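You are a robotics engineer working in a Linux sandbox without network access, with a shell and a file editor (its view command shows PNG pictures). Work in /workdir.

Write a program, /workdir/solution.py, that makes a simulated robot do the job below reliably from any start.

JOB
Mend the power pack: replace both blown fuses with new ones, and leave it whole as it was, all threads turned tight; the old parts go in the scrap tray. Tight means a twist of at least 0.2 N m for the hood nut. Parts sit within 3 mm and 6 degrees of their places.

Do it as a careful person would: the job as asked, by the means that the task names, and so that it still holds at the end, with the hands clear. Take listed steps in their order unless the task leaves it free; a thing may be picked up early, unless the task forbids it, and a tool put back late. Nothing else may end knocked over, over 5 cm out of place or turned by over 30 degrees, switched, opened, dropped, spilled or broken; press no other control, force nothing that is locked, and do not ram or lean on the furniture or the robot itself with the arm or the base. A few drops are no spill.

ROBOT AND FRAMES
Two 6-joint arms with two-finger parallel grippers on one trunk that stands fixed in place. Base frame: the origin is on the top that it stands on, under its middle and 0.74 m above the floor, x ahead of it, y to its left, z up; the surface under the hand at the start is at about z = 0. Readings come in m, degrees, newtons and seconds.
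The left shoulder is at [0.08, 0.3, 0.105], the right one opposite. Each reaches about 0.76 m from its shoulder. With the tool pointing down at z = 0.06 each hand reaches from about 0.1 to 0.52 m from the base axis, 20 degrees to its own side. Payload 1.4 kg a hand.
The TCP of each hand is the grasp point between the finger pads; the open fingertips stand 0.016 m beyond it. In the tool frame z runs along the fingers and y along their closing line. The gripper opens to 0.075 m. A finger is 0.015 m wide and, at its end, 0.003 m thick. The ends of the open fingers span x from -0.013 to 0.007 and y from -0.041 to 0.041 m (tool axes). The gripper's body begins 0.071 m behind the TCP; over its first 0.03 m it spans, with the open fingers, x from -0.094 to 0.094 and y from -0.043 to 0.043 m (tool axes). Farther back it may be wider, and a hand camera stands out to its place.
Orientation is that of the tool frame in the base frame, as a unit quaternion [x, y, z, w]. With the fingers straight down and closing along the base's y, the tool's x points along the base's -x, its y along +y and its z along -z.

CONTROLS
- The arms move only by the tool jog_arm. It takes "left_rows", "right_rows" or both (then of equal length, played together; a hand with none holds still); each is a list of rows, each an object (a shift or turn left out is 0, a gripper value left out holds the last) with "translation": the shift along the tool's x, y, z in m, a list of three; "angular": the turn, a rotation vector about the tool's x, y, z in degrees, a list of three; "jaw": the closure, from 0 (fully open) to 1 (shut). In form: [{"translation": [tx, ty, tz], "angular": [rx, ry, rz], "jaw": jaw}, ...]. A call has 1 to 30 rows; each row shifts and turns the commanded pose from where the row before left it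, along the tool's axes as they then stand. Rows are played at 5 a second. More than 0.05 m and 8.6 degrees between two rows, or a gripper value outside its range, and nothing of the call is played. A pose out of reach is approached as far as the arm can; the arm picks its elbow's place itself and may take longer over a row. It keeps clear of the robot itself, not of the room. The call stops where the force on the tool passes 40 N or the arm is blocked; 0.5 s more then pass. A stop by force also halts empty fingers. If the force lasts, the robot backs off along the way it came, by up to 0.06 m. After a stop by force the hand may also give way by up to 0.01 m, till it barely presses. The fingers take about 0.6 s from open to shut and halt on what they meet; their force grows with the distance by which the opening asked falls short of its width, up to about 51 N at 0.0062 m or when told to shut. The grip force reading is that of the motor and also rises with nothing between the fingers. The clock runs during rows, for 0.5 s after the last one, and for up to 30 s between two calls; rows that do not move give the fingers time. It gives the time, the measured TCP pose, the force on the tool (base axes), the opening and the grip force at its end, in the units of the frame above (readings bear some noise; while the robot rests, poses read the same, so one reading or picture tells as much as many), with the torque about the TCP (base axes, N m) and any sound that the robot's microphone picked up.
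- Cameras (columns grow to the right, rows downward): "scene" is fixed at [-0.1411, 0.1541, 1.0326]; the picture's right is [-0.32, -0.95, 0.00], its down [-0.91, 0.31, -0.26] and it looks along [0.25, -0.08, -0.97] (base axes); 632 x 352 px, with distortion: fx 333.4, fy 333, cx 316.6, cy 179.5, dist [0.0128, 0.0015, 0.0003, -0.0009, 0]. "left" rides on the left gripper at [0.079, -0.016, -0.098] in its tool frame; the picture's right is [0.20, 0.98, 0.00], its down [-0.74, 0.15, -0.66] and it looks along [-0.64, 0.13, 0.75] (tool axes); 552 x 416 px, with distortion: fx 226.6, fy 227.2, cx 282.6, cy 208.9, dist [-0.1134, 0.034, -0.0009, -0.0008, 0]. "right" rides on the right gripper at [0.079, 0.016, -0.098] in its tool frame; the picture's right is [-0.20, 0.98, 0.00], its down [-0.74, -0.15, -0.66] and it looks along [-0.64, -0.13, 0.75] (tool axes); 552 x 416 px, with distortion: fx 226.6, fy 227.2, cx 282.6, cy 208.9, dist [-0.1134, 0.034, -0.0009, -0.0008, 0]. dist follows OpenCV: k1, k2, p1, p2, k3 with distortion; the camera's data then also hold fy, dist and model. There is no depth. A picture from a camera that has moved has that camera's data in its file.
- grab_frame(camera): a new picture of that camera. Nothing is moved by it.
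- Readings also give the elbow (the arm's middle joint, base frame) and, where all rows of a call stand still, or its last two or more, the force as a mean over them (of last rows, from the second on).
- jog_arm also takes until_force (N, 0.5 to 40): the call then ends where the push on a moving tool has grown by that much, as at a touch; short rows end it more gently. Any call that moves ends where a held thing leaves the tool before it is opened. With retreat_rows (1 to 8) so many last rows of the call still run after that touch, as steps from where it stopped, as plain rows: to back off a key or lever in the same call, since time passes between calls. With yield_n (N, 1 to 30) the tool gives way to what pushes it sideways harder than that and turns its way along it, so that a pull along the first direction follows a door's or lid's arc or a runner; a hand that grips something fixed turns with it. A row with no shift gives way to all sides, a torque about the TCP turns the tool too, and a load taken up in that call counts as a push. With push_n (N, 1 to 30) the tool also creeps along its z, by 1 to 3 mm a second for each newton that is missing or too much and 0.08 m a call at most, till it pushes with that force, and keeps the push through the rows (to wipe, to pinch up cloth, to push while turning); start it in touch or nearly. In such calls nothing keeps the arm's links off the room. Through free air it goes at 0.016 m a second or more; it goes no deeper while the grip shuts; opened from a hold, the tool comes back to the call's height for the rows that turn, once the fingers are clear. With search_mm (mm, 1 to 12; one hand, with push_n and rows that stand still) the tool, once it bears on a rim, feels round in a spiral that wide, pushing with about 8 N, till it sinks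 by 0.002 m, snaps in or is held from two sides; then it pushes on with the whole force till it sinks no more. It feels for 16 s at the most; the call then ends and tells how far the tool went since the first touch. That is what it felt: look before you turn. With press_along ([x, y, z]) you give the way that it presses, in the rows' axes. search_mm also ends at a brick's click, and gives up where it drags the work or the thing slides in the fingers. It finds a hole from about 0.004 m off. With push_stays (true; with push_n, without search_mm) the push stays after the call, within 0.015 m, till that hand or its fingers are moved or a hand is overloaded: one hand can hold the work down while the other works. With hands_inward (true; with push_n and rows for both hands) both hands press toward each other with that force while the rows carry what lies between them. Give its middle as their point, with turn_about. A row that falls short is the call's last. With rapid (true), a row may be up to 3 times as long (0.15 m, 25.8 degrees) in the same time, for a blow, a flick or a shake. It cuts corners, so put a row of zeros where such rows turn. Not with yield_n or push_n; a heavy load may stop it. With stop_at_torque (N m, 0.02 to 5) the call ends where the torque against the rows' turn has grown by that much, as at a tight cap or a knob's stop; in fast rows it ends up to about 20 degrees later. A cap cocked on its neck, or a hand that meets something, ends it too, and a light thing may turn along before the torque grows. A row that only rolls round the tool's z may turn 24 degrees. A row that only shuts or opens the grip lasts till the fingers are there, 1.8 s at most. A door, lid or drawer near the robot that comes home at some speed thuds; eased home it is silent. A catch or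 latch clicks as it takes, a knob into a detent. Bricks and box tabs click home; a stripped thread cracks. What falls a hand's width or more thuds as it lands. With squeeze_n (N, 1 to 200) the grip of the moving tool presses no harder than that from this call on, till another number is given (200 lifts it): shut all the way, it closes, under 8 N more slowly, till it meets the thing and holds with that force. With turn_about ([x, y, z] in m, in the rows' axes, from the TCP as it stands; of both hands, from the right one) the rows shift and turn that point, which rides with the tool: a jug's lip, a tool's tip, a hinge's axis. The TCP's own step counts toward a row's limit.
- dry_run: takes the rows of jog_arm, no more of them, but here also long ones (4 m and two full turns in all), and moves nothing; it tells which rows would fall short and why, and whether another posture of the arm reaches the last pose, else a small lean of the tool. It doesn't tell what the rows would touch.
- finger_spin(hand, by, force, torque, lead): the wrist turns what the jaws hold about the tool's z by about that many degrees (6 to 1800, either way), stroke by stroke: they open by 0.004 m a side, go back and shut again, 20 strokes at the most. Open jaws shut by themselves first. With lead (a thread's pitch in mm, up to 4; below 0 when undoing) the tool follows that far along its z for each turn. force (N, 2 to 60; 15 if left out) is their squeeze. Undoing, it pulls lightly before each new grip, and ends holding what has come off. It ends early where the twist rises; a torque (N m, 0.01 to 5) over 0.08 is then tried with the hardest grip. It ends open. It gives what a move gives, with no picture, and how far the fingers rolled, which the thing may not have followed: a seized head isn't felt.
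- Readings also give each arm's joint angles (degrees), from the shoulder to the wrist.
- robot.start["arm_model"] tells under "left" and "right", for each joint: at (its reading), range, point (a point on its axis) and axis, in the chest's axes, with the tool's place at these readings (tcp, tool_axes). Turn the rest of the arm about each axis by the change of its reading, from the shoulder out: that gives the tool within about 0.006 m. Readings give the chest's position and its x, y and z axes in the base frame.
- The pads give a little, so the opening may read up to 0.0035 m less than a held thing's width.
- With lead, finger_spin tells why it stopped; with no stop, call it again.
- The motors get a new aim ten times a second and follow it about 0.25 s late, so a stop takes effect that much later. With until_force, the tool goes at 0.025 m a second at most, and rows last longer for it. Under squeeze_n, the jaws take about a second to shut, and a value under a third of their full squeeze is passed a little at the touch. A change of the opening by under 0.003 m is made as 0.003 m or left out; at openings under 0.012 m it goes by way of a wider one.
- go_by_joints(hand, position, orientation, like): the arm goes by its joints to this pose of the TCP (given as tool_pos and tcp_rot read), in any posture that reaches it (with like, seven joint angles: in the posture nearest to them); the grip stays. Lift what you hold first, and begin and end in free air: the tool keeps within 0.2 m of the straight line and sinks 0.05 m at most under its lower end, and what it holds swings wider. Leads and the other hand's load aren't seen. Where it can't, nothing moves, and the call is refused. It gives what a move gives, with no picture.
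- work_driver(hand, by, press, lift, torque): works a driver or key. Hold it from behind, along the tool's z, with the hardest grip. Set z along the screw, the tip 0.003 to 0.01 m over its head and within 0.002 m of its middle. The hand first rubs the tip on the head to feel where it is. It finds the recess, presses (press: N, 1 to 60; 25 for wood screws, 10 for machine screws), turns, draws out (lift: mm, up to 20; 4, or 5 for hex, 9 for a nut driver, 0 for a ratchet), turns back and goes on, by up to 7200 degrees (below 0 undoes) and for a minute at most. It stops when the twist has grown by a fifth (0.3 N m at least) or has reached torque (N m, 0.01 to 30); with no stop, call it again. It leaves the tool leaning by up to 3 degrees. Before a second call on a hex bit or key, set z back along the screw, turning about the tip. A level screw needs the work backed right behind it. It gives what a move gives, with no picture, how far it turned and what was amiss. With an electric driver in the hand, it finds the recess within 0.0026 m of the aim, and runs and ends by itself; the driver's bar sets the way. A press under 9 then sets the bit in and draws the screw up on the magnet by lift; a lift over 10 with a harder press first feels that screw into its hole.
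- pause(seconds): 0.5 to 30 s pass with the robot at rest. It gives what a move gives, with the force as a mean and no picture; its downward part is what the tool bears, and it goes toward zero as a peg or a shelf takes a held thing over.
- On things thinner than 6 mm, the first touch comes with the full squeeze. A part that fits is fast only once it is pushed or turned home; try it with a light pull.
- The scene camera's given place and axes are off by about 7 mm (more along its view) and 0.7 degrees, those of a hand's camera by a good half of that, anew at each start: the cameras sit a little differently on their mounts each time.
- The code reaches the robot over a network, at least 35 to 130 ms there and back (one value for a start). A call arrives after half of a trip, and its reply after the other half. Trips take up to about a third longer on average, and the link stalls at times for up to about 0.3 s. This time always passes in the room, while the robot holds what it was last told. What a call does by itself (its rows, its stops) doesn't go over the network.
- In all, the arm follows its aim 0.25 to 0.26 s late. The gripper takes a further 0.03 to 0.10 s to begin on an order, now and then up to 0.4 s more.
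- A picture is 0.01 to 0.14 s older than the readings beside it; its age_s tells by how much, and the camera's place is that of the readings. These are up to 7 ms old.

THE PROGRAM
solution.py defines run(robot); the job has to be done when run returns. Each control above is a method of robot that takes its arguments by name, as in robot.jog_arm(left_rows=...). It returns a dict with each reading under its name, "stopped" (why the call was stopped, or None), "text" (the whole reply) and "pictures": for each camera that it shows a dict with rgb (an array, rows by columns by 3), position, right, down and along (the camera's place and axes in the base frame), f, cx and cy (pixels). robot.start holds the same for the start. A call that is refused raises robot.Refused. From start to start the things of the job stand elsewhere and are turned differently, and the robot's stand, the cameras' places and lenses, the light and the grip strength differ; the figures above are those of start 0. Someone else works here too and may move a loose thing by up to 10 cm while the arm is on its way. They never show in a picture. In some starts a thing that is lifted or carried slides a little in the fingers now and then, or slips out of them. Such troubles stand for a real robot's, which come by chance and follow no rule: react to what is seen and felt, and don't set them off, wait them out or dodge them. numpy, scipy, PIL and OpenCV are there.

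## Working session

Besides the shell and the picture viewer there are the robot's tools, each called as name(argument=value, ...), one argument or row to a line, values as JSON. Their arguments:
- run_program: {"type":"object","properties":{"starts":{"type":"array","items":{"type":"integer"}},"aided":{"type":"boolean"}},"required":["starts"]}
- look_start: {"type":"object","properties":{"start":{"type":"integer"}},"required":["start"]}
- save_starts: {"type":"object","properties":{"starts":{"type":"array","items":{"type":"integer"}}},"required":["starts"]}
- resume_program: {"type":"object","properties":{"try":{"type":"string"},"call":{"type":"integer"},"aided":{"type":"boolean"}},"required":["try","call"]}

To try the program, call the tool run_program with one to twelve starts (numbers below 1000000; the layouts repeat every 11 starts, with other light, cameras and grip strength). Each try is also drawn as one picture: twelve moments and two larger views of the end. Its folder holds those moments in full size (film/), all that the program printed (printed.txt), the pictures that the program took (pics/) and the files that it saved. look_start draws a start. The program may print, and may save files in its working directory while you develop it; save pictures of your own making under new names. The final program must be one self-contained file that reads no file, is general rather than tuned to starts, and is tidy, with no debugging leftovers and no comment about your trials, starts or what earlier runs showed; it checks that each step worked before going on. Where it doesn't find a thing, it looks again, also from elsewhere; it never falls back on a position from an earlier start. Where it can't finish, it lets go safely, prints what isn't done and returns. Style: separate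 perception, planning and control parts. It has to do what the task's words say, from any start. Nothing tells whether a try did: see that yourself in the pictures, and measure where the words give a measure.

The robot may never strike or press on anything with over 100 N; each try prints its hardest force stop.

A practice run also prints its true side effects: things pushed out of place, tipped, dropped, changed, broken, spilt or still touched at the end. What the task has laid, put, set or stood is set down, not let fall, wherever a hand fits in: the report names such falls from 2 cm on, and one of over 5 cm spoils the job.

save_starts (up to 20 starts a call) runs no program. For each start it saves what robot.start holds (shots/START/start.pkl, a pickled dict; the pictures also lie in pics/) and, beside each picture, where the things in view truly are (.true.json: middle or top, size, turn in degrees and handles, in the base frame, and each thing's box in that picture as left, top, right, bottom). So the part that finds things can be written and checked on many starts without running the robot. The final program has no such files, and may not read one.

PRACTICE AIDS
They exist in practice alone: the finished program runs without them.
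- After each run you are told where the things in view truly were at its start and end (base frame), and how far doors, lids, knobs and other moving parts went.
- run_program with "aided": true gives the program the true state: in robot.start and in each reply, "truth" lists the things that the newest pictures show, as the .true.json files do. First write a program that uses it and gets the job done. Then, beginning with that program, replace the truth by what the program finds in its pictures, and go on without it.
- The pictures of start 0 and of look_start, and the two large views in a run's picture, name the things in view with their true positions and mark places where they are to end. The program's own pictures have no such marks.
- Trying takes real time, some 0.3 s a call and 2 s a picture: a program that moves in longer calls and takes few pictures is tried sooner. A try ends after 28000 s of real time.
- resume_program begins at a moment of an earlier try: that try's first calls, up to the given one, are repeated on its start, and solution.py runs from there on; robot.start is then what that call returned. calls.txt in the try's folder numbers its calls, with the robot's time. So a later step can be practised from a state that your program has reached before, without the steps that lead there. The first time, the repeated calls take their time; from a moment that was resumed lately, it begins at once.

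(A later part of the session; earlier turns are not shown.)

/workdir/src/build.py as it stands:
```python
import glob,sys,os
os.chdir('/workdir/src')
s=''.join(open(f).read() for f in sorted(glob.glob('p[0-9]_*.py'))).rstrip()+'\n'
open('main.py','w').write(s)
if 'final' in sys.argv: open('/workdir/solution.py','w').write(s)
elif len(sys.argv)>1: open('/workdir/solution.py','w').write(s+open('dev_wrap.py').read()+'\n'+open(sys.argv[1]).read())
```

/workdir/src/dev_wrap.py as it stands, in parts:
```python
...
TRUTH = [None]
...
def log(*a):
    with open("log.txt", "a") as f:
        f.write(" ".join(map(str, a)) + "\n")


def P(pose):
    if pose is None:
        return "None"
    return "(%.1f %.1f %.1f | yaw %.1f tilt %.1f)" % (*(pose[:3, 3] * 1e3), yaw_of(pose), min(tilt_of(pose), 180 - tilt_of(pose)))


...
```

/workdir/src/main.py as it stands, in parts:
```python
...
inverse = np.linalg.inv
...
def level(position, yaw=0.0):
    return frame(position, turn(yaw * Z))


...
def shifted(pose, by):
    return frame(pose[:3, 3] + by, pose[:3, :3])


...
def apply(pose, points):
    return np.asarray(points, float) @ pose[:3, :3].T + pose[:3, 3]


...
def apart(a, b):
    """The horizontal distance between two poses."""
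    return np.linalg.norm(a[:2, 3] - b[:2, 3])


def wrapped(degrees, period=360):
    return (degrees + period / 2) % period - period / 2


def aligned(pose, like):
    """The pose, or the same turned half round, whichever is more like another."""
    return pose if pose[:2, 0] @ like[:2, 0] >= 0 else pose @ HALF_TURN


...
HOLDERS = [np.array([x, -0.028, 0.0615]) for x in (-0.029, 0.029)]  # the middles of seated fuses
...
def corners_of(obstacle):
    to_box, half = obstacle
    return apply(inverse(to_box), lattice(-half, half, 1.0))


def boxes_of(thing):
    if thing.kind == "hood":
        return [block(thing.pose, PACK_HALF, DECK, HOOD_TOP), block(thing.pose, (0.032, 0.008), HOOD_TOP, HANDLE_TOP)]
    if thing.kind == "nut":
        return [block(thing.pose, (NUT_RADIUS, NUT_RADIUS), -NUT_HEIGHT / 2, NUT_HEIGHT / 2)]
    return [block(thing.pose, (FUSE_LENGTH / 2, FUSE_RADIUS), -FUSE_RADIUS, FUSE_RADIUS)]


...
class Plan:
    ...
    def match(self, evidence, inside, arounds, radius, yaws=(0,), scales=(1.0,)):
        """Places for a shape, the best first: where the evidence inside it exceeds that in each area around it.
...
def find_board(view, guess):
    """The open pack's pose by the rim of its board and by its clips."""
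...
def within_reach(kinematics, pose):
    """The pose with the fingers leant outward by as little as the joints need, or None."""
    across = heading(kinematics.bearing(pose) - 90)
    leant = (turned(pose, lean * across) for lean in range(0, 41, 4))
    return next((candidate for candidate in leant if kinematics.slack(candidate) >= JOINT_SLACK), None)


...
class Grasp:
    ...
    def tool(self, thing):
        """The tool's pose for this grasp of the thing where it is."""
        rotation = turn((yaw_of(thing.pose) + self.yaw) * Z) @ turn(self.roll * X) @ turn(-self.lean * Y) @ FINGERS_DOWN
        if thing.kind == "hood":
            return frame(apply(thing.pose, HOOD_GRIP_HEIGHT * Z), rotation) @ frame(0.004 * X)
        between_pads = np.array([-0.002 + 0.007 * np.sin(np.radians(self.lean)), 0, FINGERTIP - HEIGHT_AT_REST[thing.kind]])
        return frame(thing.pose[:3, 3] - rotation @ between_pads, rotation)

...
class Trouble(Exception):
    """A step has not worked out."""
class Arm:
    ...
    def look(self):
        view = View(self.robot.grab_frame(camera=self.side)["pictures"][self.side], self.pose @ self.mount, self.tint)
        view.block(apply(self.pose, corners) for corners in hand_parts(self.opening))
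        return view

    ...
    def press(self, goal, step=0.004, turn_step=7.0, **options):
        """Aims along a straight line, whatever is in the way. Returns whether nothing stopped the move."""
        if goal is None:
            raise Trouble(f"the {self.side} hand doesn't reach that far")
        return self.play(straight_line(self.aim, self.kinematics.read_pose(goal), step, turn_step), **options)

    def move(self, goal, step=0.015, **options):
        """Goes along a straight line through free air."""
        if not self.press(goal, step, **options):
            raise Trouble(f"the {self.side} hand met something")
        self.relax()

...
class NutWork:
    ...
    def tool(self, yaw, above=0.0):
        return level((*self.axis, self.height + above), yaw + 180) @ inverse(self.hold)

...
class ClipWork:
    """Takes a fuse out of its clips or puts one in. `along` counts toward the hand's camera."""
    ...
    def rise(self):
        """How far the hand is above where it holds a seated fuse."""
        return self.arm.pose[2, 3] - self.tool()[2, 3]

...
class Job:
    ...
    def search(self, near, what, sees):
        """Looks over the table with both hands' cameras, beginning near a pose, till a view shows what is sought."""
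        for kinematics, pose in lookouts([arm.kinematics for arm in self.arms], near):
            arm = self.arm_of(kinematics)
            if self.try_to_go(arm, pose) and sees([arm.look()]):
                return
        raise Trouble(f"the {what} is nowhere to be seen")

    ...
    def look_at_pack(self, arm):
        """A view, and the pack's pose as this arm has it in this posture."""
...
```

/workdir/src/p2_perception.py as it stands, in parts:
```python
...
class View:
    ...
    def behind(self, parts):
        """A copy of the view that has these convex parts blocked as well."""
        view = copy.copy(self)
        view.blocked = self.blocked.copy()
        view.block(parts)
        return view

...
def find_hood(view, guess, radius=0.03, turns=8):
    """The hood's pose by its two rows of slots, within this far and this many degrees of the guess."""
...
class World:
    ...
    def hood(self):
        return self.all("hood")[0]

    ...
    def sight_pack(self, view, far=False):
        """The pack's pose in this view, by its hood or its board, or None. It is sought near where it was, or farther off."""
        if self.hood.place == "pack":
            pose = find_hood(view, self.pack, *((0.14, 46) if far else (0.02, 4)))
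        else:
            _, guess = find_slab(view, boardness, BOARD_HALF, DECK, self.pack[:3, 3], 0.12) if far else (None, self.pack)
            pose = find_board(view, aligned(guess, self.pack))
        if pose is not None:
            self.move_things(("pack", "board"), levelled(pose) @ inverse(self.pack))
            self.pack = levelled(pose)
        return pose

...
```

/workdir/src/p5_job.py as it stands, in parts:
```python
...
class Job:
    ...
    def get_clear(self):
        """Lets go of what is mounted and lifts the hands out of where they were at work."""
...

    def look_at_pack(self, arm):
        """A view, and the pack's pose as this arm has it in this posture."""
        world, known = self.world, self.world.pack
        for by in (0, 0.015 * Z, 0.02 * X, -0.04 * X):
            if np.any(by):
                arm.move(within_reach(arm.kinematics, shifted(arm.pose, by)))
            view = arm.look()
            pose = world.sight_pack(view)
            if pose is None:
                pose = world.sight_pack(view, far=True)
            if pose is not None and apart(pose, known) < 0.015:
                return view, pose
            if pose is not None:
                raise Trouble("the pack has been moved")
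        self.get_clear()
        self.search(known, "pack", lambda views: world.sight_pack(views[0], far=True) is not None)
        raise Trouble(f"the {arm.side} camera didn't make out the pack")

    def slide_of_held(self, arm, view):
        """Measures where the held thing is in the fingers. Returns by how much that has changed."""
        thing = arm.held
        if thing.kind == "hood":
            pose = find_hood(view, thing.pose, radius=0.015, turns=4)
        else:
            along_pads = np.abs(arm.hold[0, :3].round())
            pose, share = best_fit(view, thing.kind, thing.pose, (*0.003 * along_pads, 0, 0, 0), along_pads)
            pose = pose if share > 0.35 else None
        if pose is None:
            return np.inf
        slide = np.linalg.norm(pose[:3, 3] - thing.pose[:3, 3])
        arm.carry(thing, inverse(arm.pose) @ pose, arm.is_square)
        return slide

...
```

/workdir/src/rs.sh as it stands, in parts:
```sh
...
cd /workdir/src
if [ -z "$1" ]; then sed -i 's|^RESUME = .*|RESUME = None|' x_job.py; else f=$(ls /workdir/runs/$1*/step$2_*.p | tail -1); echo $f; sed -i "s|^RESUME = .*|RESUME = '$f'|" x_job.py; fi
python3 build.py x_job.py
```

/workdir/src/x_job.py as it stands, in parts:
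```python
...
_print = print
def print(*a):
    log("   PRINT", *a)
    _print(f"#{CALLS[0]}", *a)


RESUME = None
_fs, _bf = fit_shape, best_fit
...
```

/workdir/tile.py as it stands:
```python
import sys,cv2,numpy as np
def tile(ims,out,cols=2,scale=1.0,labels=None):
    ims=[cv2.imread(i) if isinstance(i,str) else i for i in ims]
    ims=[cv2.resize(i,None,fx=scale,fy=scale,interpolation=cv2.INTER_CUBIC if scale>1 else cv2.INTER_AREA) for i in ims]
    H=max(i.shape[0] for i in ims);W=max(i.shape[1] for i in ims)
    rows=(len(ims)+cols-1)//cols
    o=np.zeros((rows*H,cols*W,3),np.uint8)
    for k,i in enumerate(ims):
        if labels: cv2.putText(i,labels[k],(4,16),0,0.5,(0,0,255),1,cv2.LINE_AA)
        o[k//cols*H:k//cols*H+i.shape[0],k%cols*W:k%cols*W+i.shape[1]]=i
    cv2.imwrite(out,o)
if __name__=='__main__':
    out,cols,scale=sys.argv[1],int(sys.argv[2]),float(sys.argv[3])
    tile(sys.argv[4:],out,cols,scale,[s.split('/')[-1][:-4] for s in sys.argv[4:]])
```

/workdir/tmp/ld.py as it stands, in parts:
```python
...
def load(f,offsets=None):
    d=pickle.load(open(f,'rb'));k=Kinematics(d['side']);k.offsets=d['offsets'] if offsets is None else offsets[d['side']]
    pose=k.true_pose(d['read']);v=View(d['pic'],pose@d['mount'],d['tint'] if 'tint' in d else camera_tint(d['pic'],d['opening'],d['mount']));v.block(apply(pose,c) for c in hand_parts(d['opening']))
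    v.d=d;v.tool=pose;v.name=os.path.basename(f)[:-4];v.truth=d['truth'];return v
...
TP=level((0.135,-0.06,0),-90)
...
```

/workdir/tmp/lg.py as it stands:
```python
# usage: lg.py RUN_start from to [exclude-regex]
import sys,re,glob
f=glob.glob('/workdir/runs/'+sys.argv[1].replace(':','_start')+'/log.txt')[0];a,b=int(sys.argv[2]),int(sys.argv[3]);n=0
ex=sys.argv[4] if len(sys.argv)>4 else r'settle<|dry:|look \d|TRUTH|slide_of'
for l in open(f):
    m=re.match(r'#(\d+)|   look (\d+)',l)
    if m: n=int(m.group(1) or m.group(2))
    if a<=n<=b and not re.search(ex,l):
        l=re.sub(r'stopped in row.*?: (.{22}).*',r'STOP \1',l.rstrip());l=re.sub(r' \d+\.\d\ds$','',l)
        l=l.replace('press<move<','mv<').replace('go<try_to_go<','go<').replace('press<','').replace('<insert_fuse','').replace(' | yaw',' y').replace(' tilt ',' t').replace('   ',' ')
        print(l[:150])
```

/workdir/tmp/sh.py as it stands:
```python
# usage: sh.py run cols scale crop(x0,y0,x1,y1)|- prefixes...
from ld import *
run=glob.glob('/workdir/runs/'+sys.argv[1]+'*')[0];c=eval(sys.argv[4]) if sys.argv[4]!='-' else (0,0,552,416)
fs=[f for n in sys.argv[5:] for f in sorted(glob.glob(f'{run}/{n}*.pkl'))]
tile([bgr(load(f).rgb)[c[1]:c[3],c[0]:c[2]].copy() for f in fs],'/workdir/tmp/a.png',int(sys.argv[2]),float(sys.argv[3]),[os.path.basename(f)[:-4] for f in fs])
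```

```bash
cd /workdir/tmp; python3 lg.py 040:0 296 345 'settle<|dry:|look \d|slide_of|find_board' | cut -c1-135; echo; python3 lg.py 040:10 250 282 'settle<|dry:|look \d|slide_of|find_board' | cut -c1-135
```

```text
#296 r mv<close_in 2 (201.9 -241.2 26.5 y59 t0.1) lag -1.3 0.3 -1.0 / 0.1 Fz 1.0 Tz 0.0 w24.2 g0
 sees new fuse True table (201.2 -238.5 5.0 y -120.7 t0.0)
#299 r touch<pick_up 5 (200.3 -241.0 15.3 y59 t0.1) lag -0.0 0.9 -6.8 / 0.2 Fz 0.3 Tz -0.01 w24.2 g0 STOP the force on the tool 
 touch -> -0.3
#300 r grip<take_hold<pick_up 1 (200.0 -240.7 15.3 y59 t0.2) lag 0.3 -0.3 0.0 / 0.0 Fz 0.2 Tz -0.04 w9.0 g51
 best_fit new fuse moved [-0.3 -0.  -0. ] 0.50
#302 r mv<back_off 5 (199.5 -241.4 53.4 y59 t0.2) lag 0.5 0.7 2.0 / -0.0 Fz -1.9 Tz 0.0 w9.0 g51
#304 r go<hover 13 (102.2 -90.0 105.9 y89 t9.2) lag 0.6 0.4 -0.4 / 0.0 Fz 0.4 Tz -0.03 w9.0 g51
 best_fit new fuse moved [0.4 0.  0. ] 0.32
#306 r mv 3 (104.3 -88.0 86.8 y90 t9.2) lag -0.4 0.4 -0.8 / -0.2 Fz 0.6 Tz -0.01 w9.0 g51
 best_fit new fuse moved [ 0.6 -0. 0. ] 0.39
#308 r mv 1 (104.2 -88.0 86.8 y90 t9.2) lag 0.0 0.8 -0.4 / -0.5 Fz 0.3 Tz -0.01 w9.0 g51
#311 r push_in 4 (104.3 -87.1 78.2 y89 t9.0) lag -0.0 -0.0 -0.7 / 0.0 Fz 0.2 Tz -0.04 w9.0 g51
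#312 r push_in 1 (104.3 -87.1 78.2 y89 t9.0) lag -0.0 -0.0 -0.5 / 0.0 Fz 0.5 Tz -0.01 w9.0 g51
#313 r push_in 5 (104.3 -88.7 78.3 y89 t11.0) lag -0.2 -10.5 -1.8 / -0.2 Fz 0.8 Tz -0.06 w9.0 g51
#314 r push_in 3 (104.3 -87.5 79.6 y89 t2.9) lag -0.2 -9.0 -6.7 / -0.1 Fz 6.5 Tz -0.02 w9.0 g51
#315 r push_in 6 (102.8 -86.8 77.1 y89 t2.9) lag 1.3 -5.2 -26.4 / -0.1 Fz 23.9 Tz -0.01 w9.0 g51
#316 r push_in 3 (103.1 -86.6 78.2 y89 t1.7) lag 1.1 -1.8 -7.3 / 0.0 Fz 5.8 Tz 0.03 w9.0 g51
#317 r push_in 8 (102.7 -88.9 72.3 y89 t2.4) lag 1.5 -3.0 -31.6 / 0.2 Fz 28.5 Tz -0.04 w9.0 g51
#318 r push_in 4 (103.2 -87.1 76.5 y89 t1.5) lag 1.0 -1.4 -5.6 / 0.1 Fz 3.9 Tz -0.01 w9.0 g51
#319 r mv<push_in 4 (104.6 -87.8 84.5 y89 t8.8) lag -0.4 0.6 2.0 / 0.1 Fz -1.9 Tz -0.04 w9.0 g50
 push_in -> False
 best_fit new fuse moved [0.1 0.  0. ] 0.37
#321 r mv 1 (103.6 -87.3 85.7 y89 t9.2) lag 0.5 0.2 0.6 / -0.1 Fz -0.7 Tz -0.02 w9.0 g51
 best_fit new fuse moved [-3.  0. -0.] 0.30
#323 r mv 1 (103.3 -87.3 85.7 y89 t9.2) lag -0.1 0.6 0.9 / 0.2 Fz -0.8 Tz 0.03 w9.0 g51
#324 r push_in 4 (103.3 -87.1 78.7 y89 t9.4) lag -0.1 0.5 -1.1 / 0.2 Fz 0.4 Tz 0.03 w9.0 g51
#325 r push_in 1 (103.5 -86.9 78.4 y89 t9.3) lag -0.3 0.3 -0.2 / 0.4 Fz 0.7 Tz 0.0 w9.0 g51
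#326 r push_in 5 (104.0 -89.2 78.5 y89 t11.4) lag -0.9 -9.5 -1.5 / 0.2 Fz 2.7 Tz -0.06 w9.0 g51
#327 r push_in 3 (103.4 -88.2 76.4 y89 t2.4) lag -0.3 -7.7 -3.0 / -0.0 Fz 0.9 Tz 0.02 w9.0 g51
#328 r push_in 6 (102.8 -87.2 75.2 y89 t2.7) lag 0.4 -4.3 -24.4 / 0.1 Fz 21.1 Tz 0.05 w9.0 g51
#329 r push_in 3 (103.9 -87.1 76.7 y89 t1.2) lag -0.8 -0.9 -5.7 / 0.2 Fz 5.1 Tz -0.02 w9.0 g52
#330 r push_in 8 (103.0 -89.1 72.1 y89 t2.3) lag 0.2 -2.2 -31.4 / 0.3 Fz 29.1 Tz -0.05 w9.0 g51
#331 r push_in 4 (103.3 -87.2 76.8 y89 t1.4) lag -0.2 -0.8 -5.8 / 0.1 Fz 3.6 Tz -0.04 w9.0 g50
#332 r mv<push_in 4 (103.6 -86.3 86.7 y89 t9.1) lag -0.4 -0.4 -0.2 / 0.1 Fz 0.9 Tz 0.05 w9.0 g51
 push_in -> False
 best_fit new fuse moved [-3. -0.  0.] 0.29
#334 r mv 1 (103.8 -86.4 86.7 y89 t9.2) lag -0.4 -0.6 -0.4 / 0.1 Fz 0.1 Tz 0.0 w9.0 g51
 best_fit new fuse moved [-0.2 -0. 0. ] 0.29
#336 r mv 1 (103.9 -86.5 86.3 y89 t9.2) lag -0.3 -0.5 -0.0 / 0.0 Fz 0.2 Tz 0.03 w9.0 g51
#337 r push_in 4 (104.4 -86.3 78.7 y89 t9.4) lag -0.8 -0.7 -1.5 / 0.1 Fz 0.6 Tz -0.01 w9.0 g51
#338 r push_in 1 (104.3 -86.2 78.8 y89 t9.4) lag -0.7 -0.8 -0.6 / 0.1 Fz -0.9 Tz -0.01 w9.0 g51
#339 r push_in 5 (104.0 -89.4 78.0 y89 t11.0) lag -0.5 -9.6 -0.9 / -0.1 Fz 1.0 Tz -0.01 w9.0 g51
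#340 r push_in 3 (103.5 -88.4 76.5 y89 t2.5) lag -0.0 -7.9 -3.0 / 0.3 Fz 1.2 Tz -0.02 w9.0 g51
#341 r push_in 6 (103.7 -87.0 75.4 y89 t2.6) lag -0.0 -4.9 -24.9 / 0.3 Fz 21.4 Tz -0.04 w9.0 g51
#342 r push_in 3 (103.0 -87.2 76.7 y89 t1.5) lag 0.7 -1.1 -6.0 / 0.1 Fz 3.1 Tz -0.01 w9.0 g51
#343 r push_in 8 (103.1 -88.9 72.5 y89 t2.3) lag 0.6 -2.8 -32.0 / 0.3 Fz 27.2 Tz -0.01 w9.0 g51
#344 r push_in 4 (103.3 -87.2 76.4 y89 t1.5) lag 0.4 -1.1 -5.7 / 0.2 Fz 3.0 Tz 0.02 w9.0 g51
#345 r mv<push_in 4 (104.1 -87.2 84.9 y89 t8.6) lag -0.5 0.2 1.5 / -0.1 Fz 0.8 Tz -0.03 w9.0 g51
 push_in -> False
 PRINT Trying to fit the first new fuse: the fuse doesn't go into its clips.

#250 l touch<pick_up 4 (89.0 82.7 16.4 y-12 t0.1) lag 0.3 -0.7 -7.8 / -0.1 Fz 0.0 Tz 0.06 w23.8 g0 STOP the force on the tool 
 touch -> 0.8
#251 l grip<take_hold<pick_up 1 (88.9 82.7 16.4 y-12 t0.1) lag 0.1 0.0 0.0 / -0.0 Fz 0.5 Tz -0.02 w8.6 g50
 best_fit new fuse moved [ 0.2 -0. 0. ] 0.52
#253 l mv<back_off 5 (88.9 84.5 53.8 y-13 t0.5) lag 0.0 -1.7 2.6 / 0.1 Fz -1.3 Tz -0.03 w8.6 g50
#255 l go<hover 12 (110.3 -27.7 105.2 y-90 t9.3) lag 0.8 -1.4 0.5 / -0.1 Fz -0.7 Tz 0.0 w8.6 g50
 best_fit new fuse moved [ 0.3 -0. 0. ] 0.56
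#257 l mv 3 (110.7 -31.1 88.6 y-90 t9.4) lag -0.0 0.8 -2.2 / 0.2 Fz 1.1 Tz 0.0 w8.6 g50
 best_fit new fuse moved [ 0.  0. -0.] 0.51
#260 l mv 1 (111.2 -29.6 86.6 y-90 t9.1) lag 0.5 -0.5 -0.2 / 0.3 Fz -0.8 Tz 0.04 w8.6 g50
#261 l push_in 4 (111.8 -31.2 78.7 y-90 t9.3) lag -0.1 1.1 -1.3 / 0.3 Fz 0.1 Tz -0.01 w8.6 g50
#262 l push_in 1 (111.6 -31.0 78.8 y-90 t9.2) lag 0.1 0.9 -0.6 / 0.3 Fz 0.2 Tz 0.04 w8.6 g50
#263 l push_in 5 (112.2 -28.6 77.7 y-90 t11.2) lag -0.5 10.5 -0.6 / 0.2 Fz 1.3 Tz 0.0 w8.6 g50
#264 l push_in 4 (111.4 -29.2 79.1 y-90 t2.8) lag 0.3 8.5 -5.6 / 0.1 Fz 1.3 Tz 0.03 w8.6 g50
#265 l push_in 6 (110.8 -30.7 77.8 y-90 t3.2) lag 0.9 5.8 -27.2 / 0.2 Fz 14.8 Tz -0.03 w8.6 g50
#266 l push_in 3 (111.5 -30.9 79.2 y-90 t1.6) lag 0.2 2.2 -8.4 / 0.2 Fz 2.3 Tz 0.0 w8.6 g50
#267 l push_in 8 (110.8 -30.4 76.7 y-90 t3.8) lag 0.9 5.4 -36.1 / 0.2 Fz 18.9 Tz -0.02 w8.6 g50
#268 l push_in 4 (111.2 -30.3 79.0 y-90 t2.0) lag 0.5 1.6 -8.2 / 0.1 Fz 1.8 Tz 0.03 w8.6 g49
#269 l mv<push_in 4 (111.5 -29.8 85.3 y-90 t8.8) lag 0.2 -0.3 1.1 / 0.1 Fz 0.2 Tz 0.0 w8.6 g50
 push_in -> False
 best_fit new fuse moved [ 6.1 -0. 0. ] 0.47
 PRINT Trying to fit the first new fuse: the fuse has slid in the fingers.
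#271 l stop_pressing<get_clear<attempt 1 (111.3 -29.6 84.9 y-90 t8.7) lag 0.2 -0.2 0.5 / -0.0 Fz -0.8 Tz -0.01 w8.6 g50
#272 l mv<get_clear 8 (110.9 -29.1 147.7 y-90 t8.8) lag 0.4 -0.5 0.2 / 0.1 Fz -0.6 Tz -0.02 w8.6 g50
#273 r stop_pressing<get_clear<attempt 1 (253.8 -353.6 161.3 y-14 t4.8) lag -0.1 0.8 -0.6 / -0.3 Fz 0.1 Tz -0.03 w74.9 g0
#275 l go<set_down 12 (82.1 79.7 66.0 y-0 t0.2) lag 2.0 0.2 -0.4 / 0.5 Fz 0.4 Tz -0.04 w8.6 g50
#276 l mv<set_down 3 (83.1 78.8 28.9 y-0 t0.3) lag 0.9 1.1 -1.3 / 0.2 Fz -0.1 Tz 0.01 w8.6 g50
#277 l touch<set_down 5 (82.7 80.1 17.0 y-0 t0.4) lag 1.4 -0.2 -8.4 / 0.2 Fz 0.3 Tz 0.02 w8.6 g50 STOP the force on the tool 
 touch -> 1.4
#278 l release<set_down<park 1 (82.6 80.1 16.4 y0 t0.4) lag 0.1 0.0 0.6 / -0.3 Fz -0.3 Tz 0.02 w20.7 g0
#279 l mv<back_off 5 (83.9 81.2 64.4 y0 t0.5) lag -1.0 -1.2 2.0 / 0.0 Fz -3.0 Tz 0.05 w20.7 g0
 sees new fuse True table (86.4 80.4 5.0 y 180.0 t0.0)
#282 l go<approach 1 (84.2 81.5 64.9 y0 t0.4) lag 0.2 -1.1 0.7 / -0.3 Fz -0.2 Tz 0.0 w23.8 g0
 approach -> ('left', Grasp(width=0.01, gap=0.007, yaw=180, lean=0, roll=0))
```

```bash
cd /workdir/tmp; cat > t43.py <<'E'
import re,glob,sys
for f in sorted(glob.glob('/workdir/runs/%s*/log.txt'%sys.argv[1])):
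    L=open(f).read().split('\n');cur=[];board=None;fit=''
    for l in L:
        m=re.search(r'find_board -> \(([-\d.]+) ([-\d.]+) ([-\d.]+)',l)
        if m: board=m.groups()
        m=re.search(r'best_fit new fuse moved (.*)',l)
        if m: fit=m.group(1)
        m=re.match(r'#(\d+) (\w) press<push_in\S* \d+ \(([-\d.]+) ([-\d.]+) ([-\d.]+) y\S+ t([\d.]+)\) lag (\S+) (\S+) (\S+).*Fz (\S+).*g\d+(.*)',l)
        if m: cur.append(m.groups())
        if 'push_in ->' in l:
            print(f.split('/')[3][4:],cur[0][:2],board,fit,l.split('->')[1][:6])
            print('     ',' | '.join('%s %s %s%s'%(c[2],c[3],c[4],' S' if 'snap' in c[10] else '') for c in cur));cur=[]
E
python3 t43.py 040;python3 t43.py 038
```

```text
start0 ('311', 'r') ('132.5', '-57.6', '0.8') [ 0.6 -0.   0. ] 0.39  False
      104.3 -87.1 78.2 | 104.3 -87.1 78.2 | 104.3 -88.7 78.3 | 104.3 -87.5 79.6 | 102.8 -86.8 77.1 | 103.1 -86.6 78.2 | 102.7 -88.9 72.3 | 103.2 -87.1 76.5
start0 ('324', 'r') ('131.5', '-57.0', '1.0') [-3.  0. -0.] 0.30  False
      103.3 -87.1 78.7 | 103.5 -86.9 78.4 | 104.0 -89.2 78.5 | 103.4 -88.2 76.4 | 102.8 -87.2 75.2 | 103.9 -87.1 76.7 | 103.0 -89.1 72.1 | 103.3 -87.2 76.8
start0 ('337', 'r') ('132.2', '-57.4', '0.8') [-0.2 -0.   0. ] 0.29  False
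      104.4 -86.3 78.7 | 104.3 -86.2 78.8 | 104.0 -89.4 78.0 | 103.5 -88.4 76.5 | 103.7 -87.0 75.4 | 103.0 -87.2 76.7 | 103.1 -88.9 72.5 | 103.3 -87.2 76.4
start0 ('381', 'r') ('132.0', '-57.3', '0.9') [-0.1  0.  -0. ] 0.28  False
      103.3 -82.5 79.8 | 103.4 -82.5 79.9 | 103.8 -85.2 79.7 | 103.6 -83.6 80.4 | 102.6 -83.8 78.2 | 103.5 -82.6 80.6 | 103.1 -85.1 75.5 | 103.2 -82.7 80.2
start0 ('396', 'r') ('131.5', '-57.1', '1.1') [-0. -0.  0.] 0.30  False
      103.6 -82.0 79.8 | 103.7 -82.0 79.9 | 103.7 -85.2 79.7 | 103.5 -83.7 80.5 | 103.2 -83.2 79.1 | 103.1 -82.4 80.4 | 102.8 -84.9 75.7 | 103.7 -82.7 80.2
start1 ('353', 'r') ('141.1', '-57.7', '-0.0') [-0.1  0.  -0. ] 0.42  False
      112.7 -83.9 78.7 | 112.2 -83.9 78.8 | 113.8 -88.0 78.4 | 113.1 -86.4 79.4 | 112.5 -85.7 78.5 | 112.3 -85.6 79.6 | 112.5 -88.1 73.5 | 112.8 -85.7 78.1
start1 ('368', 'r') ('141.5', '-58.0', '0.1') [ 0. -0.  0.] 0.36  False
      112.4 -84.7 78.6 | 112.9 -85.5 78.8 | 114.0 -88.6 78.5 | 113.4 -86.9 77.8 | 113.0 -86.2 76.8 | 113.0 -85.9 78.3 | 111.8 -88.3 72.9 | 112.5 -86.2 77.6
start1 ('419', 'r') ('141.7', '-58.1', '0.4') [ 7.1 -0.  -0. ] 0.28  False
      112.9 -85.3 79.2 | 112.4 -85.4 79.1 | 114.2 -89.4 80.1 | 113.1 -88.1 79.2 | 112.6 -87.3 77.9 | 113.0 -87.1 79.1 | 112.1 -89.7 71.7 | 112.7 -87.6 76.5
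start10 ('261', 'l') ('139.6', '-59.9', '0.8') [ 0.  0. -0.] 0.51  False
      111.8 -31.2 78.7 | 111.6 -31.0 78.8 | 112.2 -28.6 77.7 | 111.4 -29.2 79.1 | 110.8 -30.7 77.8 | 111.5 -30.9 79.2 | 110.8 -30.4 76.7 | 111.2 -30.3 79.0
start10 ('305', 'l') ('140.0', '-60.1', '0.6') [-0.  0. -0.] 0.62  True 
      111.5 -31.9 80.1 | 111.5 -31.6 80.3 | 112.0 -26.1 80.2 | 111.6 -27.1 77.5 | 111.7 -28.4 71.3 S | 111.2 -28.6 72.2
start10 ('370', 'l') ('139.7', '-60.2', '0.6') [-0.1 -0.   0. ] 0.49  True 
      112.0 -87.7 79.3 | 111.9 -87.7 79.5 | 112.3 -84.3 79.8 | 111.0 -83.9 78.3 | 111.3 -85.3 71.7 S | 111.0 -85.1 72.8
start5 ('268', 'l') ('144.4', '-57.5', '0.8') [-0.  0. -0.] 0.57  False
      114.5 -30.9 78.2 | 114.7 -30.8 78.2 | 115.2 -28.6 77.5 | 114.4 -29.9 79.0 | 115.1 -30.7 77.9 | 114.0 -31.2 79.3 | 114.2 -30.5 77.2 | 114.0 -30.7 79.4
start5 ('283', 'l') ('144.7', '-57.2', '0.6') [-0. -0.  0.] 0.57  False
      115.6 -31.9 79.3 | 115.8 -31.4 79.4 | 115.0 -28.7 78.9 | 113.8 -29.4 79.2 | 114.0 -30.3 77.9 | 114.2 -31.1 79.3 | 114.7 -30.2 77.4 | 114.2 -30.6 79.2
start5 ('299', 'l') ('144.4', '-57.6', '0.8') [-0.1 -0.   0. ] 0.53  False
      114.7 -31.3 80.0 | 114.5 -31.0 80.0 | 115.2 -28.7 79.3 | 114.1 -29.0 79.1 | 114.6 -30.0 77.8 | 113.9 -30.6 79.3 | 114.7 -29.9 77.2 | 114.2 -30.3 79.0
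start5 ('372', 'l') ('144.4', '-57.3', '0.5') [0.1 0.  0. ] 0.54  True 
      114.6 -28.1 79.3 | 115.0 -28.0 79.5 | 114.0 -24.1 79.3 | 113.5 -24.1 77.4 | 113.9 -25.4 72.1 S | 114.1 -25.5 73.3
start5 ('407', 'l') ('144.0', '-57.9', '1.2') [-0.3  0.   0. ] 0.56  False
      117.4 -89.4 80.4 | 118.4 -89.2 81.2 | 117.2 -87.0 80.0 | 117.1 -86.2 79.9 | 116.3 -86.9 78.5 | 116.5 -87.3 79.9 | 115.4 -87.0 77.5 | 116.1 -86.7 77.7
start5 ('420', 'l') ('144.2', '-57.9', '1.3') [-0.  0.  0.] 0.60  False
      117.7 -89.8 79.7 | 116.9 -89.5 79.2 | 117.4 -87.4 79.1 | 116.6 -87.1 79.5 | 116.1 -88.3 78.5 | 116.3 -88.7 79.8 | 116.5 -88.1 77.9 | 117.3 -88.4 79.9
start5 ('439', 'l') ('145.0', '-57.4', '0.8') [-0.2  0.   0. ] 0.57  True 
      118.2 -89.2 81.0 | 118.2 -88.7 82.5 | 117.4 -83.2 81.4 | 116.2 -84.5 79.4 | 116.3 -85.6 73.0 S | 116.5 -85.9 73.9
start7 ('266', 'r') ('125.5', '-57.5', '0.7') [ 0.1 -0.   0. ] 0.50  True 
      97.2 -87.5 81.3 | 97.2 -87.7 81.4 | 97.2 -92.7 82.7 | 96.5 -91.0 79.1 | 96.2 -90.3 73.7 S | 96.3 -90.1 74.9
start7 ('308', 'r') ('124.1', '-57.1', '0.6') [-0.3  0.   0. ] 0.51  True 
      95.7 -26.8 80.2 | 95.0 -27.2 80.5 | 96.6 -33.5 80.6 | 95.6 -32.5 77.6 | 95.3 -31.1 71.7 S | 95.7 -31.5 73.2
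start8 ('267', 'r') ('131.8', '-57.4', '0.1') [-0.1 -0.   0. ] 0.37  False
      103.4 -85.7 77.4 | 103.4 -85.7 77.4 | 103.0 -87.8 77.1 | 102.4 -86.6 78.5 | 102.4 -86.1 77.1 | 102.4 -85.6 78.5 | 101.5 -88.4 71.1 | 102.6 -86.0 76.0
start8 ('347', 'r') ('131.9', '-57.6', '0.6') [-0.2 -0.   0. ] 0.33  False
      102.9 -84.5 78.6 | 102.2 -84.4 78.5 | 102.9 -87.4 78.2 | 102.5 -86.1 79.1 | 102.2 -85.5 78.1 | 102.3 -84.9 79.2 | 101.9 -87.6 73.5 | 102.2 -85.1 78.1
start9 ('264', 'l') ('135.5', '-59.5', '0.8') [-0.  0.  0.] 0.73  False
      108.0 -32.3 81.8 | 107.2 -31.8 81.9 | 107.6 -30.6 82.5 | 106.3 -30.9 81.4 | 106.5 -32.3 80.7 | 106.4 -32.7 82.0 | 106.4 -32.0 79.8 | 107.7 -31.6 81.8
start9 ('280', 'l') ('135.7', '-59.7', '1.2') [-0.2  0.  -0. ] 0.63  True 
      107.8 -32.6 83.0 | 108.4 -31.8 83.2 | 107.2 -26.3 83.4 | 106.3 -28.3 81.2 | 106.8 -29.1 75.2 S | 106.3 -29.6 76.0
start6 ('279', 'r') ('134.7', '-59.6', '0.8') [ 0.3 -0.   0. ] 0.54  True 
      106.6 -86.2 82.6 | 106.2 -87.0 82.9 | 105.6 -92.4 83.0 | 105.5 -90.7 79.7 | 104.5 -89.6 74.3 S | 104.7 -89.4 75.2
```

```bash
cd /workdir/tmp; cat > t44.py <<'E'
from ld import *
import re
for run in sorted(glob.glob('/workdir/runs/%s*'%sys.argv[1])):
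    log=open(run+'/log.txt').read()
    for f in sorted(glob.glob(run+'/*look_at_pack.pkl')):
        n=os.path.basename(f)[:-4];v=load(f)
        if v.d['held']!='new fuse': continue
        m=re.search('look '+n+r'\n(.*)',log);nxt=re.search(r'look \d|push_in ->\s*(\w+)',log[m.end():])
        if not nxt or not nxt.group(1): continue
        T={t['name']:t for t in v.truth if 'centre' in t}
        ch=[t for t in v.truth if 'chassis' in t['name'] and 'centre' in t][0];C=level((*ch['centre'][:2],0),ch['yaw']);C=aligned(C,TP)
        tf=max((t for t in v.truth if t['name']=='new fuse' and 'centre' in t),key=lambda t:t['centre'][2])
        p=find_board(v,level(list(map(lambda s:float(s)/1e3,re.findall(r'\(([-\d.]+) ([-\d.]+)',m.group(1))[0]))+[0],-90))
        est=apply(inverse(p),(v.tool@v.d['hold'])[:3,3]);tr=apply(inverse(C),tf['centre'])
        seat=min(HOLDERS,key=lambda h:abs(h[0]-tr[0]));sg=1 if v.d['side']=='right' else -1
        k=np.array([sg,1,1])*1e3
        print(run[-7:],n[:5],'true',((tr-seat)*k).round(1),'est',((est-seat)*k).round(1),'err',((tr-est)*k).round(1),'hold',(v.d['hold'][:3,3]*1e3).round(1),'tilt',tf['tilt'],'yaw',round(wrapped(tf['yaw']-ch['yaw'],180),1),nxt.group(1))
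E
python3 t44.py 040; python3 t44.py 038
```

```text
_start0 307_r true [-3.  -0.  13.5] est [-2.8  0.3 14.9] err [-0.2 -0.3 -1.4] hold [-2.9  0.  10.6] tilt 20 yaw 0.0 False
_start0 322_r true [-3.  -0.  12.5] est [-2.5  0.5 13.2] err [-0.5 -0.5 -0.7] hold [-2.2  0.  10.6] tilt 28 yaw 0.0 False
_start0 335_r true [-5.  -0.  14.5] est [-3.8  0.3 14.4] err [-1.2 -0.3  0.1] hold [-2.2  0.  10.6] tilt 28 yaw 0.0 False
_start0 379_r true [-5.   1.  11.5] est [-2.9  1.2 13.8] err [-2.1 -0.2 -2.3] hold [ 2.3 -0.  10.5] tilt 26 yaw 0.0 False
_start0 393_r true [-5.  -0.  10.5] est [-3.6  0.4 13. ] err [-1.4 -0.4 -2.5] hold [ 2.1 -0.  10.5] tilt 26 yaw 0.0 False
_start1 350_r true [-4.  -0.  11.5] est [-2.6  0.4 13.2] err [-1.4 -0.4 -1.7] hold [-0.2 -0.  10.7] tilt 9 yaw 0.0 False
_start1 365_r true [-5.  -1.  12.5] est [-3.3 -0.5 13.3] err [-1.7 -0.5 -0.8] hold [-0.3 -0.  10.7] tilt 13 yaw 0.0 False
_start1 415_r true [-4.  -0.  12.5] est [-3.4  0.8 13.9] err [-0.6 -0.8 -1.4] hold [-1.3 -0.  10.5] tilt 10 yaw 0.0 False
start10 259_l true [-4.5 -0.4 13.5] est [-2.9 -0.8 14.6] err [-1.5  0.4 -1.1] hold [-2.1  0.  10.6] tilt 9 yaw 0.0 False
start10 303_l true [-3.5  0.6 13.5] est [-3.2  0.2 13.6] err [-0.3  0.3 -0.1] hold [-1.1 -0.  10.6] tilt 10 yaw 0.0 True
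start10 368_l true [-2.5  0.5 26.5] est [-2.2 -0.  26.7] err [-0.3  0.6 -0.2] hold [-2.1  0.  10.2] tilt 69 yaw 0.0 True
_start5 264_l true [-4.   2.  13.5] est [-3.1  1.  14.2] err [-0.9  1.  -0.7] hold [-1.  -0.  10.6] tilt 10 yaw -1.0 False
_start5 280_l true [-4.  -0.  13.5] est [-3.3 -0.1 14.7] err [-0.7  0.1 -1.2] hold [-1.  -0.  10.6] tilt 10 yaw -1.0 False
_start5 295_l true [-5.   1.  14.5] est [-3.6  0.2 15.5] err [-1.4  0.8 -1. ] hold [-1.  -0.  10.6] tilt 10 yaw -1.0 False
_start5 367_l true [-4.  -0.  12.5] est [-3.2 -0.5 14. ] err [-0.8  0.5 -1.5] hold [-2.7  0.  10.2] tilt 8 yaw -1.0 True
_start5 405_l true [-4.   1.  13.5] est [-3.1  1.  14.4] err [-0.9 -0.  -0.9] hold [-0.2  0.  10.6] tilt 15 yaw 0.0 False
_start5 418_l true [-4.  -0.  13.5] est [-3.6  0.2 14.1] err [-0.4 -0.2 -0.6] hold [-0.5  0.  10.6] tilt 14 yaw -1.0 False
_start5 436_l true [-4.   1.  14.5] est [-3.1  0.4 14.8] err [-0.9  0.6 -0.3] hold [-0.4  0.  10.6] tilt 15 yaw 0.0 True
_start7 264_r true [-3.  -1.  12.5] est [-2.8 -0.7 13.7] err [-0.2 -0.3 -1.2] hold [-1.7 -0.  13. ] tilt 16 yaw 0.0 True
_start7 304_r true [  0.  -23.   25.5] est [  0.6 -22.8  26.8] err [-0.6 -0.2 -1.3] hold [-0.8  0.  11.3] tilt 10 yaw -1.0 True
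_start8 265_r true [-5.  -0.  12.5] est [-3.3  0.  13.9] err [-1.7 -0.  -1.4] hold [-1.3 -0.  10.6] tilt 10 yaw 0.0 False
_start8 344_r true [-5.  -0.  11.5] est [-3.6  0.4 13.4] err [-1.4 -0.4 -1.9] hold [-0.2  0.  10.5] tilt 10 yaw 0.0 False
_start9 261_l true [-4.   1.  14.5] est [-3.5  1.3 16.1] err [-0.5 -0.3 -1.6] hold [ 0.1 -0.  13.1] tilt 13 yaw 0.0 False
_start9 276_l true [-3.   1.  13.5] est [-2.6  1.  14.7] err [-0.4 -0.  -1.2] hold [ 0.1 -0.  13.1] tilt 12 yaw 0.0 True
_start6 277_r true [-3.  -0.  12.5] est [-2.1  0.5 13.7] err [-0.9 -0.5 -1.2] hold [-0.3 -0.  13.1] tilt 12 yaw 0.0 True
```

```bash
cd /workdir/src; python3 - <<'E'
s=open('p2_perception.py').read()
s=s.replace('''        if self.hood.place == "pack":
            pose = find_hood(view, self.pack, *((0.14, 46) if far else (0.02, 4)))
''','''        view = view.behind([corners_of(boxes_of(thing)[0]) for thing in self.things if thing.place == "hand"])
        if self.hood.place == "pack":
            pose = find_hood(view, self.pack, *((0.14, 46) if far else (0.02, 4)))
''')
open('p2_perception.py','w').write(s)
s=open('p5_job.py').read()
old=s[s.index('    def look_at_pack(self, arm):'):s.index('    def slide_of_held')]
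new='''    def look_at_pack(self, arm):
        """A view, and the pack's pose as this arm has it in this posture. The hand stays where it is."""
        world, known, start = self.world, self.world.pack, arm.pose
        for by in (0, 0.015 * Z, 0.02 * (Z + X), 0.02 * (Z - X)):
            if np.any(by):
                arm.move(within_reach(arm.kinematics, shifted(start, by)))
            view = arm.look()
            pose = world.sight_pack(view)
            if pose is None:
                pose = world.sight_pack(view, far=True)
            if pose is not None:
                break
        else:
            self.get_clear()
            self.search(known, "pack", lambda views: world.sight_pack(views[0], far=True) is not None)
            raise Trouble(f"the {arm.side} camera didn't make out the pack")
        if apart(pose, known) > 0.015:
            raise Trouble("the pack has been moved")
        if np.any(by):
            arm.move(start)
        return view, pose

'''
s=s.replace(old,new)
open('p5_job.py','w').write(s)
E
cat > x_fuse.py <<'E'
exec(open('/workdir/src/x_job.py').read().replace("RESUME = None","RESUME = '%s'" % glob.glob('/workdir/runs/040_start8/step8_*.p')[0]))


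def true_fuse(tag):
    T = TRUTH[0]
    ch = [t for t in T if 'chassis' in t['name'] and 'centre' in t][0]
    C = aligned(level((*ch['centre'][:2], 0), ch['yaw']), level((0, 0, 0), -90))
    tf = max((t for t in T if t['name'] == 'new fuse' and 'centre' in t), key=lambda t: t['centre'][2])
    tr = apply(inverse(C), tf['centre'])
    seat = min(HOLDERS, key=lambda h: abs(h[0] - tr[0]))
    _print(tag, ((tr - seat) * 1e3).round(1), tf['tilt'], tf['yaw'] - ch['yaw'])


def push_in(self):
    arm = self.arm
    def shot(tag):
        arm.look(); true_fuse(tag + " rise %.1f %s" % (self.rise() * 1e3, P(arm.pose)))
    arm.press(self.tool(-0.003, 0.005, 9), step=0.003); shot("dip")
    up = self.rise()
    arm.press(self.tool(-0.003, up, 9))
    arm.press(self.tool(0.003, up - 0.001, 9), step=0.003); shot("slide 3")
    arm.press(self.tool(0.009, up - 0.001, 9), step=0.003); shot("slide 9")
    arm.press(self.tool(0.009, up + 0.002, 9), step=0.003); shot("up 2")
    arm.press(self.tool(0.009, up + 0.004, 9), step=0.003); shot("up 4")
    arm.press(self.tool(0.009, up + 0.006, 9), step=0.003); shot("up 6")
    raise RuntimeError("end")


ClipWork.push_in = push_in
E
sed -i 's|^RESUME = .*|RESUME = None|' x_job.py; python3 build.py x_fuse.py; ls ../runs/040_start8/step8* ../runs/040_start5/step8*
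```

```text
../runs/040_start5/step8_238.p
../runs/040_start8/step8_244.p
```

resume_program(
  try="040_start8",
  call=244,
  aided=true,
)

```text
start 8: the program ran to its end; ended at 440 s after 37 calls; force stops 0; side effects: pp fuse0 is still touched; picture: runs/041_start8/film.png
truly, at the start (base frame, m): power pack hood middle [0.135, -0.06, 0.082], turned -90.0 degrees; new fuse middle [0.249, -0.067, 0.005], turned 140.0 degrees; new fuse middle [-0.037, 0.131, 0.005], turned -71.0 degrees; hood nut middle [0.135, 0.012, 0.097], turned -90.0 degrees; hood nut middle [0.135, -0.132, 0.097], turned -90.0 degrees; scrap tray top [0.19, 0.155, 0.004], turned -90.0 degrees; scrap tray middle [0.19, 0.155, 0.011], turned -90.0 degrees; power pack leaflet middle [0.427, -0.035, 0.133], turned -89.0 degrees; power pack chassis middle [0.135, -0.06, 0.051], turned -90.0 degrees; nail brush middle [0.46, 0.62, 0.137], turned -10.0 degrees; fuse rest middle [0.065, 0.145, 0.011], turned -90.0 degrees; cross screwdriver middle [0.62, 0.64, 0.135], turned -70.0 degrees
truly, at the end (base frame, m): power pack hood middle [0.273, -0.393, 0.036], turned -179.0 degrees; orange relay middle [0.169, -0.09, 0.067], turned -90.0 degrees; new fuse middle [0.106, -0.096, 0.072], turned -90.0 degrees; new fuse middle [-0.037, 0.131, 0.005], turned -71.0 degrees; hood nut middle [0.287, 0.322, 0.007], turned -47.0 degrees; hood nut middle [0.248, -0.216, 0.007], turned -59.0 degrees; blown fuse middle [0.188, 0.185, 0.009], turned -90.0 degrees; blown fuse middle [0.193, 0.137, 0.009], turned 0.0 degrees; scrap tray top [0.19, 0.159, 0.004], turned -90.0 degrees; power pack chassis middle [0.135, -0.06, 0.051], turned -90.0 degrees; scrap tray middle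 [0.19, 0.159, 0.011], turned -90.0 degrees; fuse rest middle [0.065, 0.145, 0.011], turned -90.0 degrees; power pack leaflet middle [0.427, -0.035, 0.133], turned -89.0 degrees; nail brush middle [0.46, 0.62, 0.137], turned -10.0 degrees
dip rise 6.2 (103.4 -85.7 78.2 | yaw -91.7 tilt 9.8) [-4.  -0.   5.5] 11 0.0
slide 3 rise 6.5 (103.5 -86.9 78.4 | yaw -91.7 tilt 10.4) [-3.  -0.   5.5] 12 0.0
slide 9 rise 6.2 (103.2 -87.9 78.2 | yaw -91.6 tilt 11.8) [-3.  -0.   6.5] 13 0.0
up 2 rise 7.3 (103.4 -88.9 79.3 | yaw -91.7 tilt 11.4) [-2.  -0.   6.5] 13 0.0
up 4 rise 8.7 (103.3 -92.4 80.7 | yaw -91.8 tilt 10.9) [ 1.  -0.   8.5] 12 0.0
up 6 rise 10.8 (102.2 -96.9 82.7 | yaw -91.7 tilt 9.8) [ 7.  -1.  10.5] 11 0.0
#281 step 8 ^^^^^
  File "solution.py", line 1875, in fit_fuse
    self.insert_fuse(arm, fuse)
    ~~~~~~~~~~~~~~~~^^^^^^^^^^^
  File "solution.py", line 1895, in insert_fuse
    if work.push_in():
       ~~~~~~~~~~~~^^
  File "solution.py", line 2109, in push_in
    raise RuntimeError("end")
RuntimeError: end
```

```bash
cd /workdir/tmp; ls ../runs/041_start8/*.pkl | tail -8; python3 sh.py 041 3 4 220,120,360,280 $(ls ../runs/041_start8/*shot.pkl | xargs -n1 basename | cut -c1-3)
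```

```text
../runs/041_start8/264_r_look_at_pack.pkl
../runs/041_start8/267_r_look_at_pack.pkl
../runs/041_start8/270_r_shot.pkl
../runs/041_start8/273_r_shot.pkl
../runs/041_start8/275_r_shot.pkl
../runs/041_start8/277_r_shot.pkl
../runs/041_start8/279_r_shot.pkl
../runs/041_start8/281_r_shot.pkl
```

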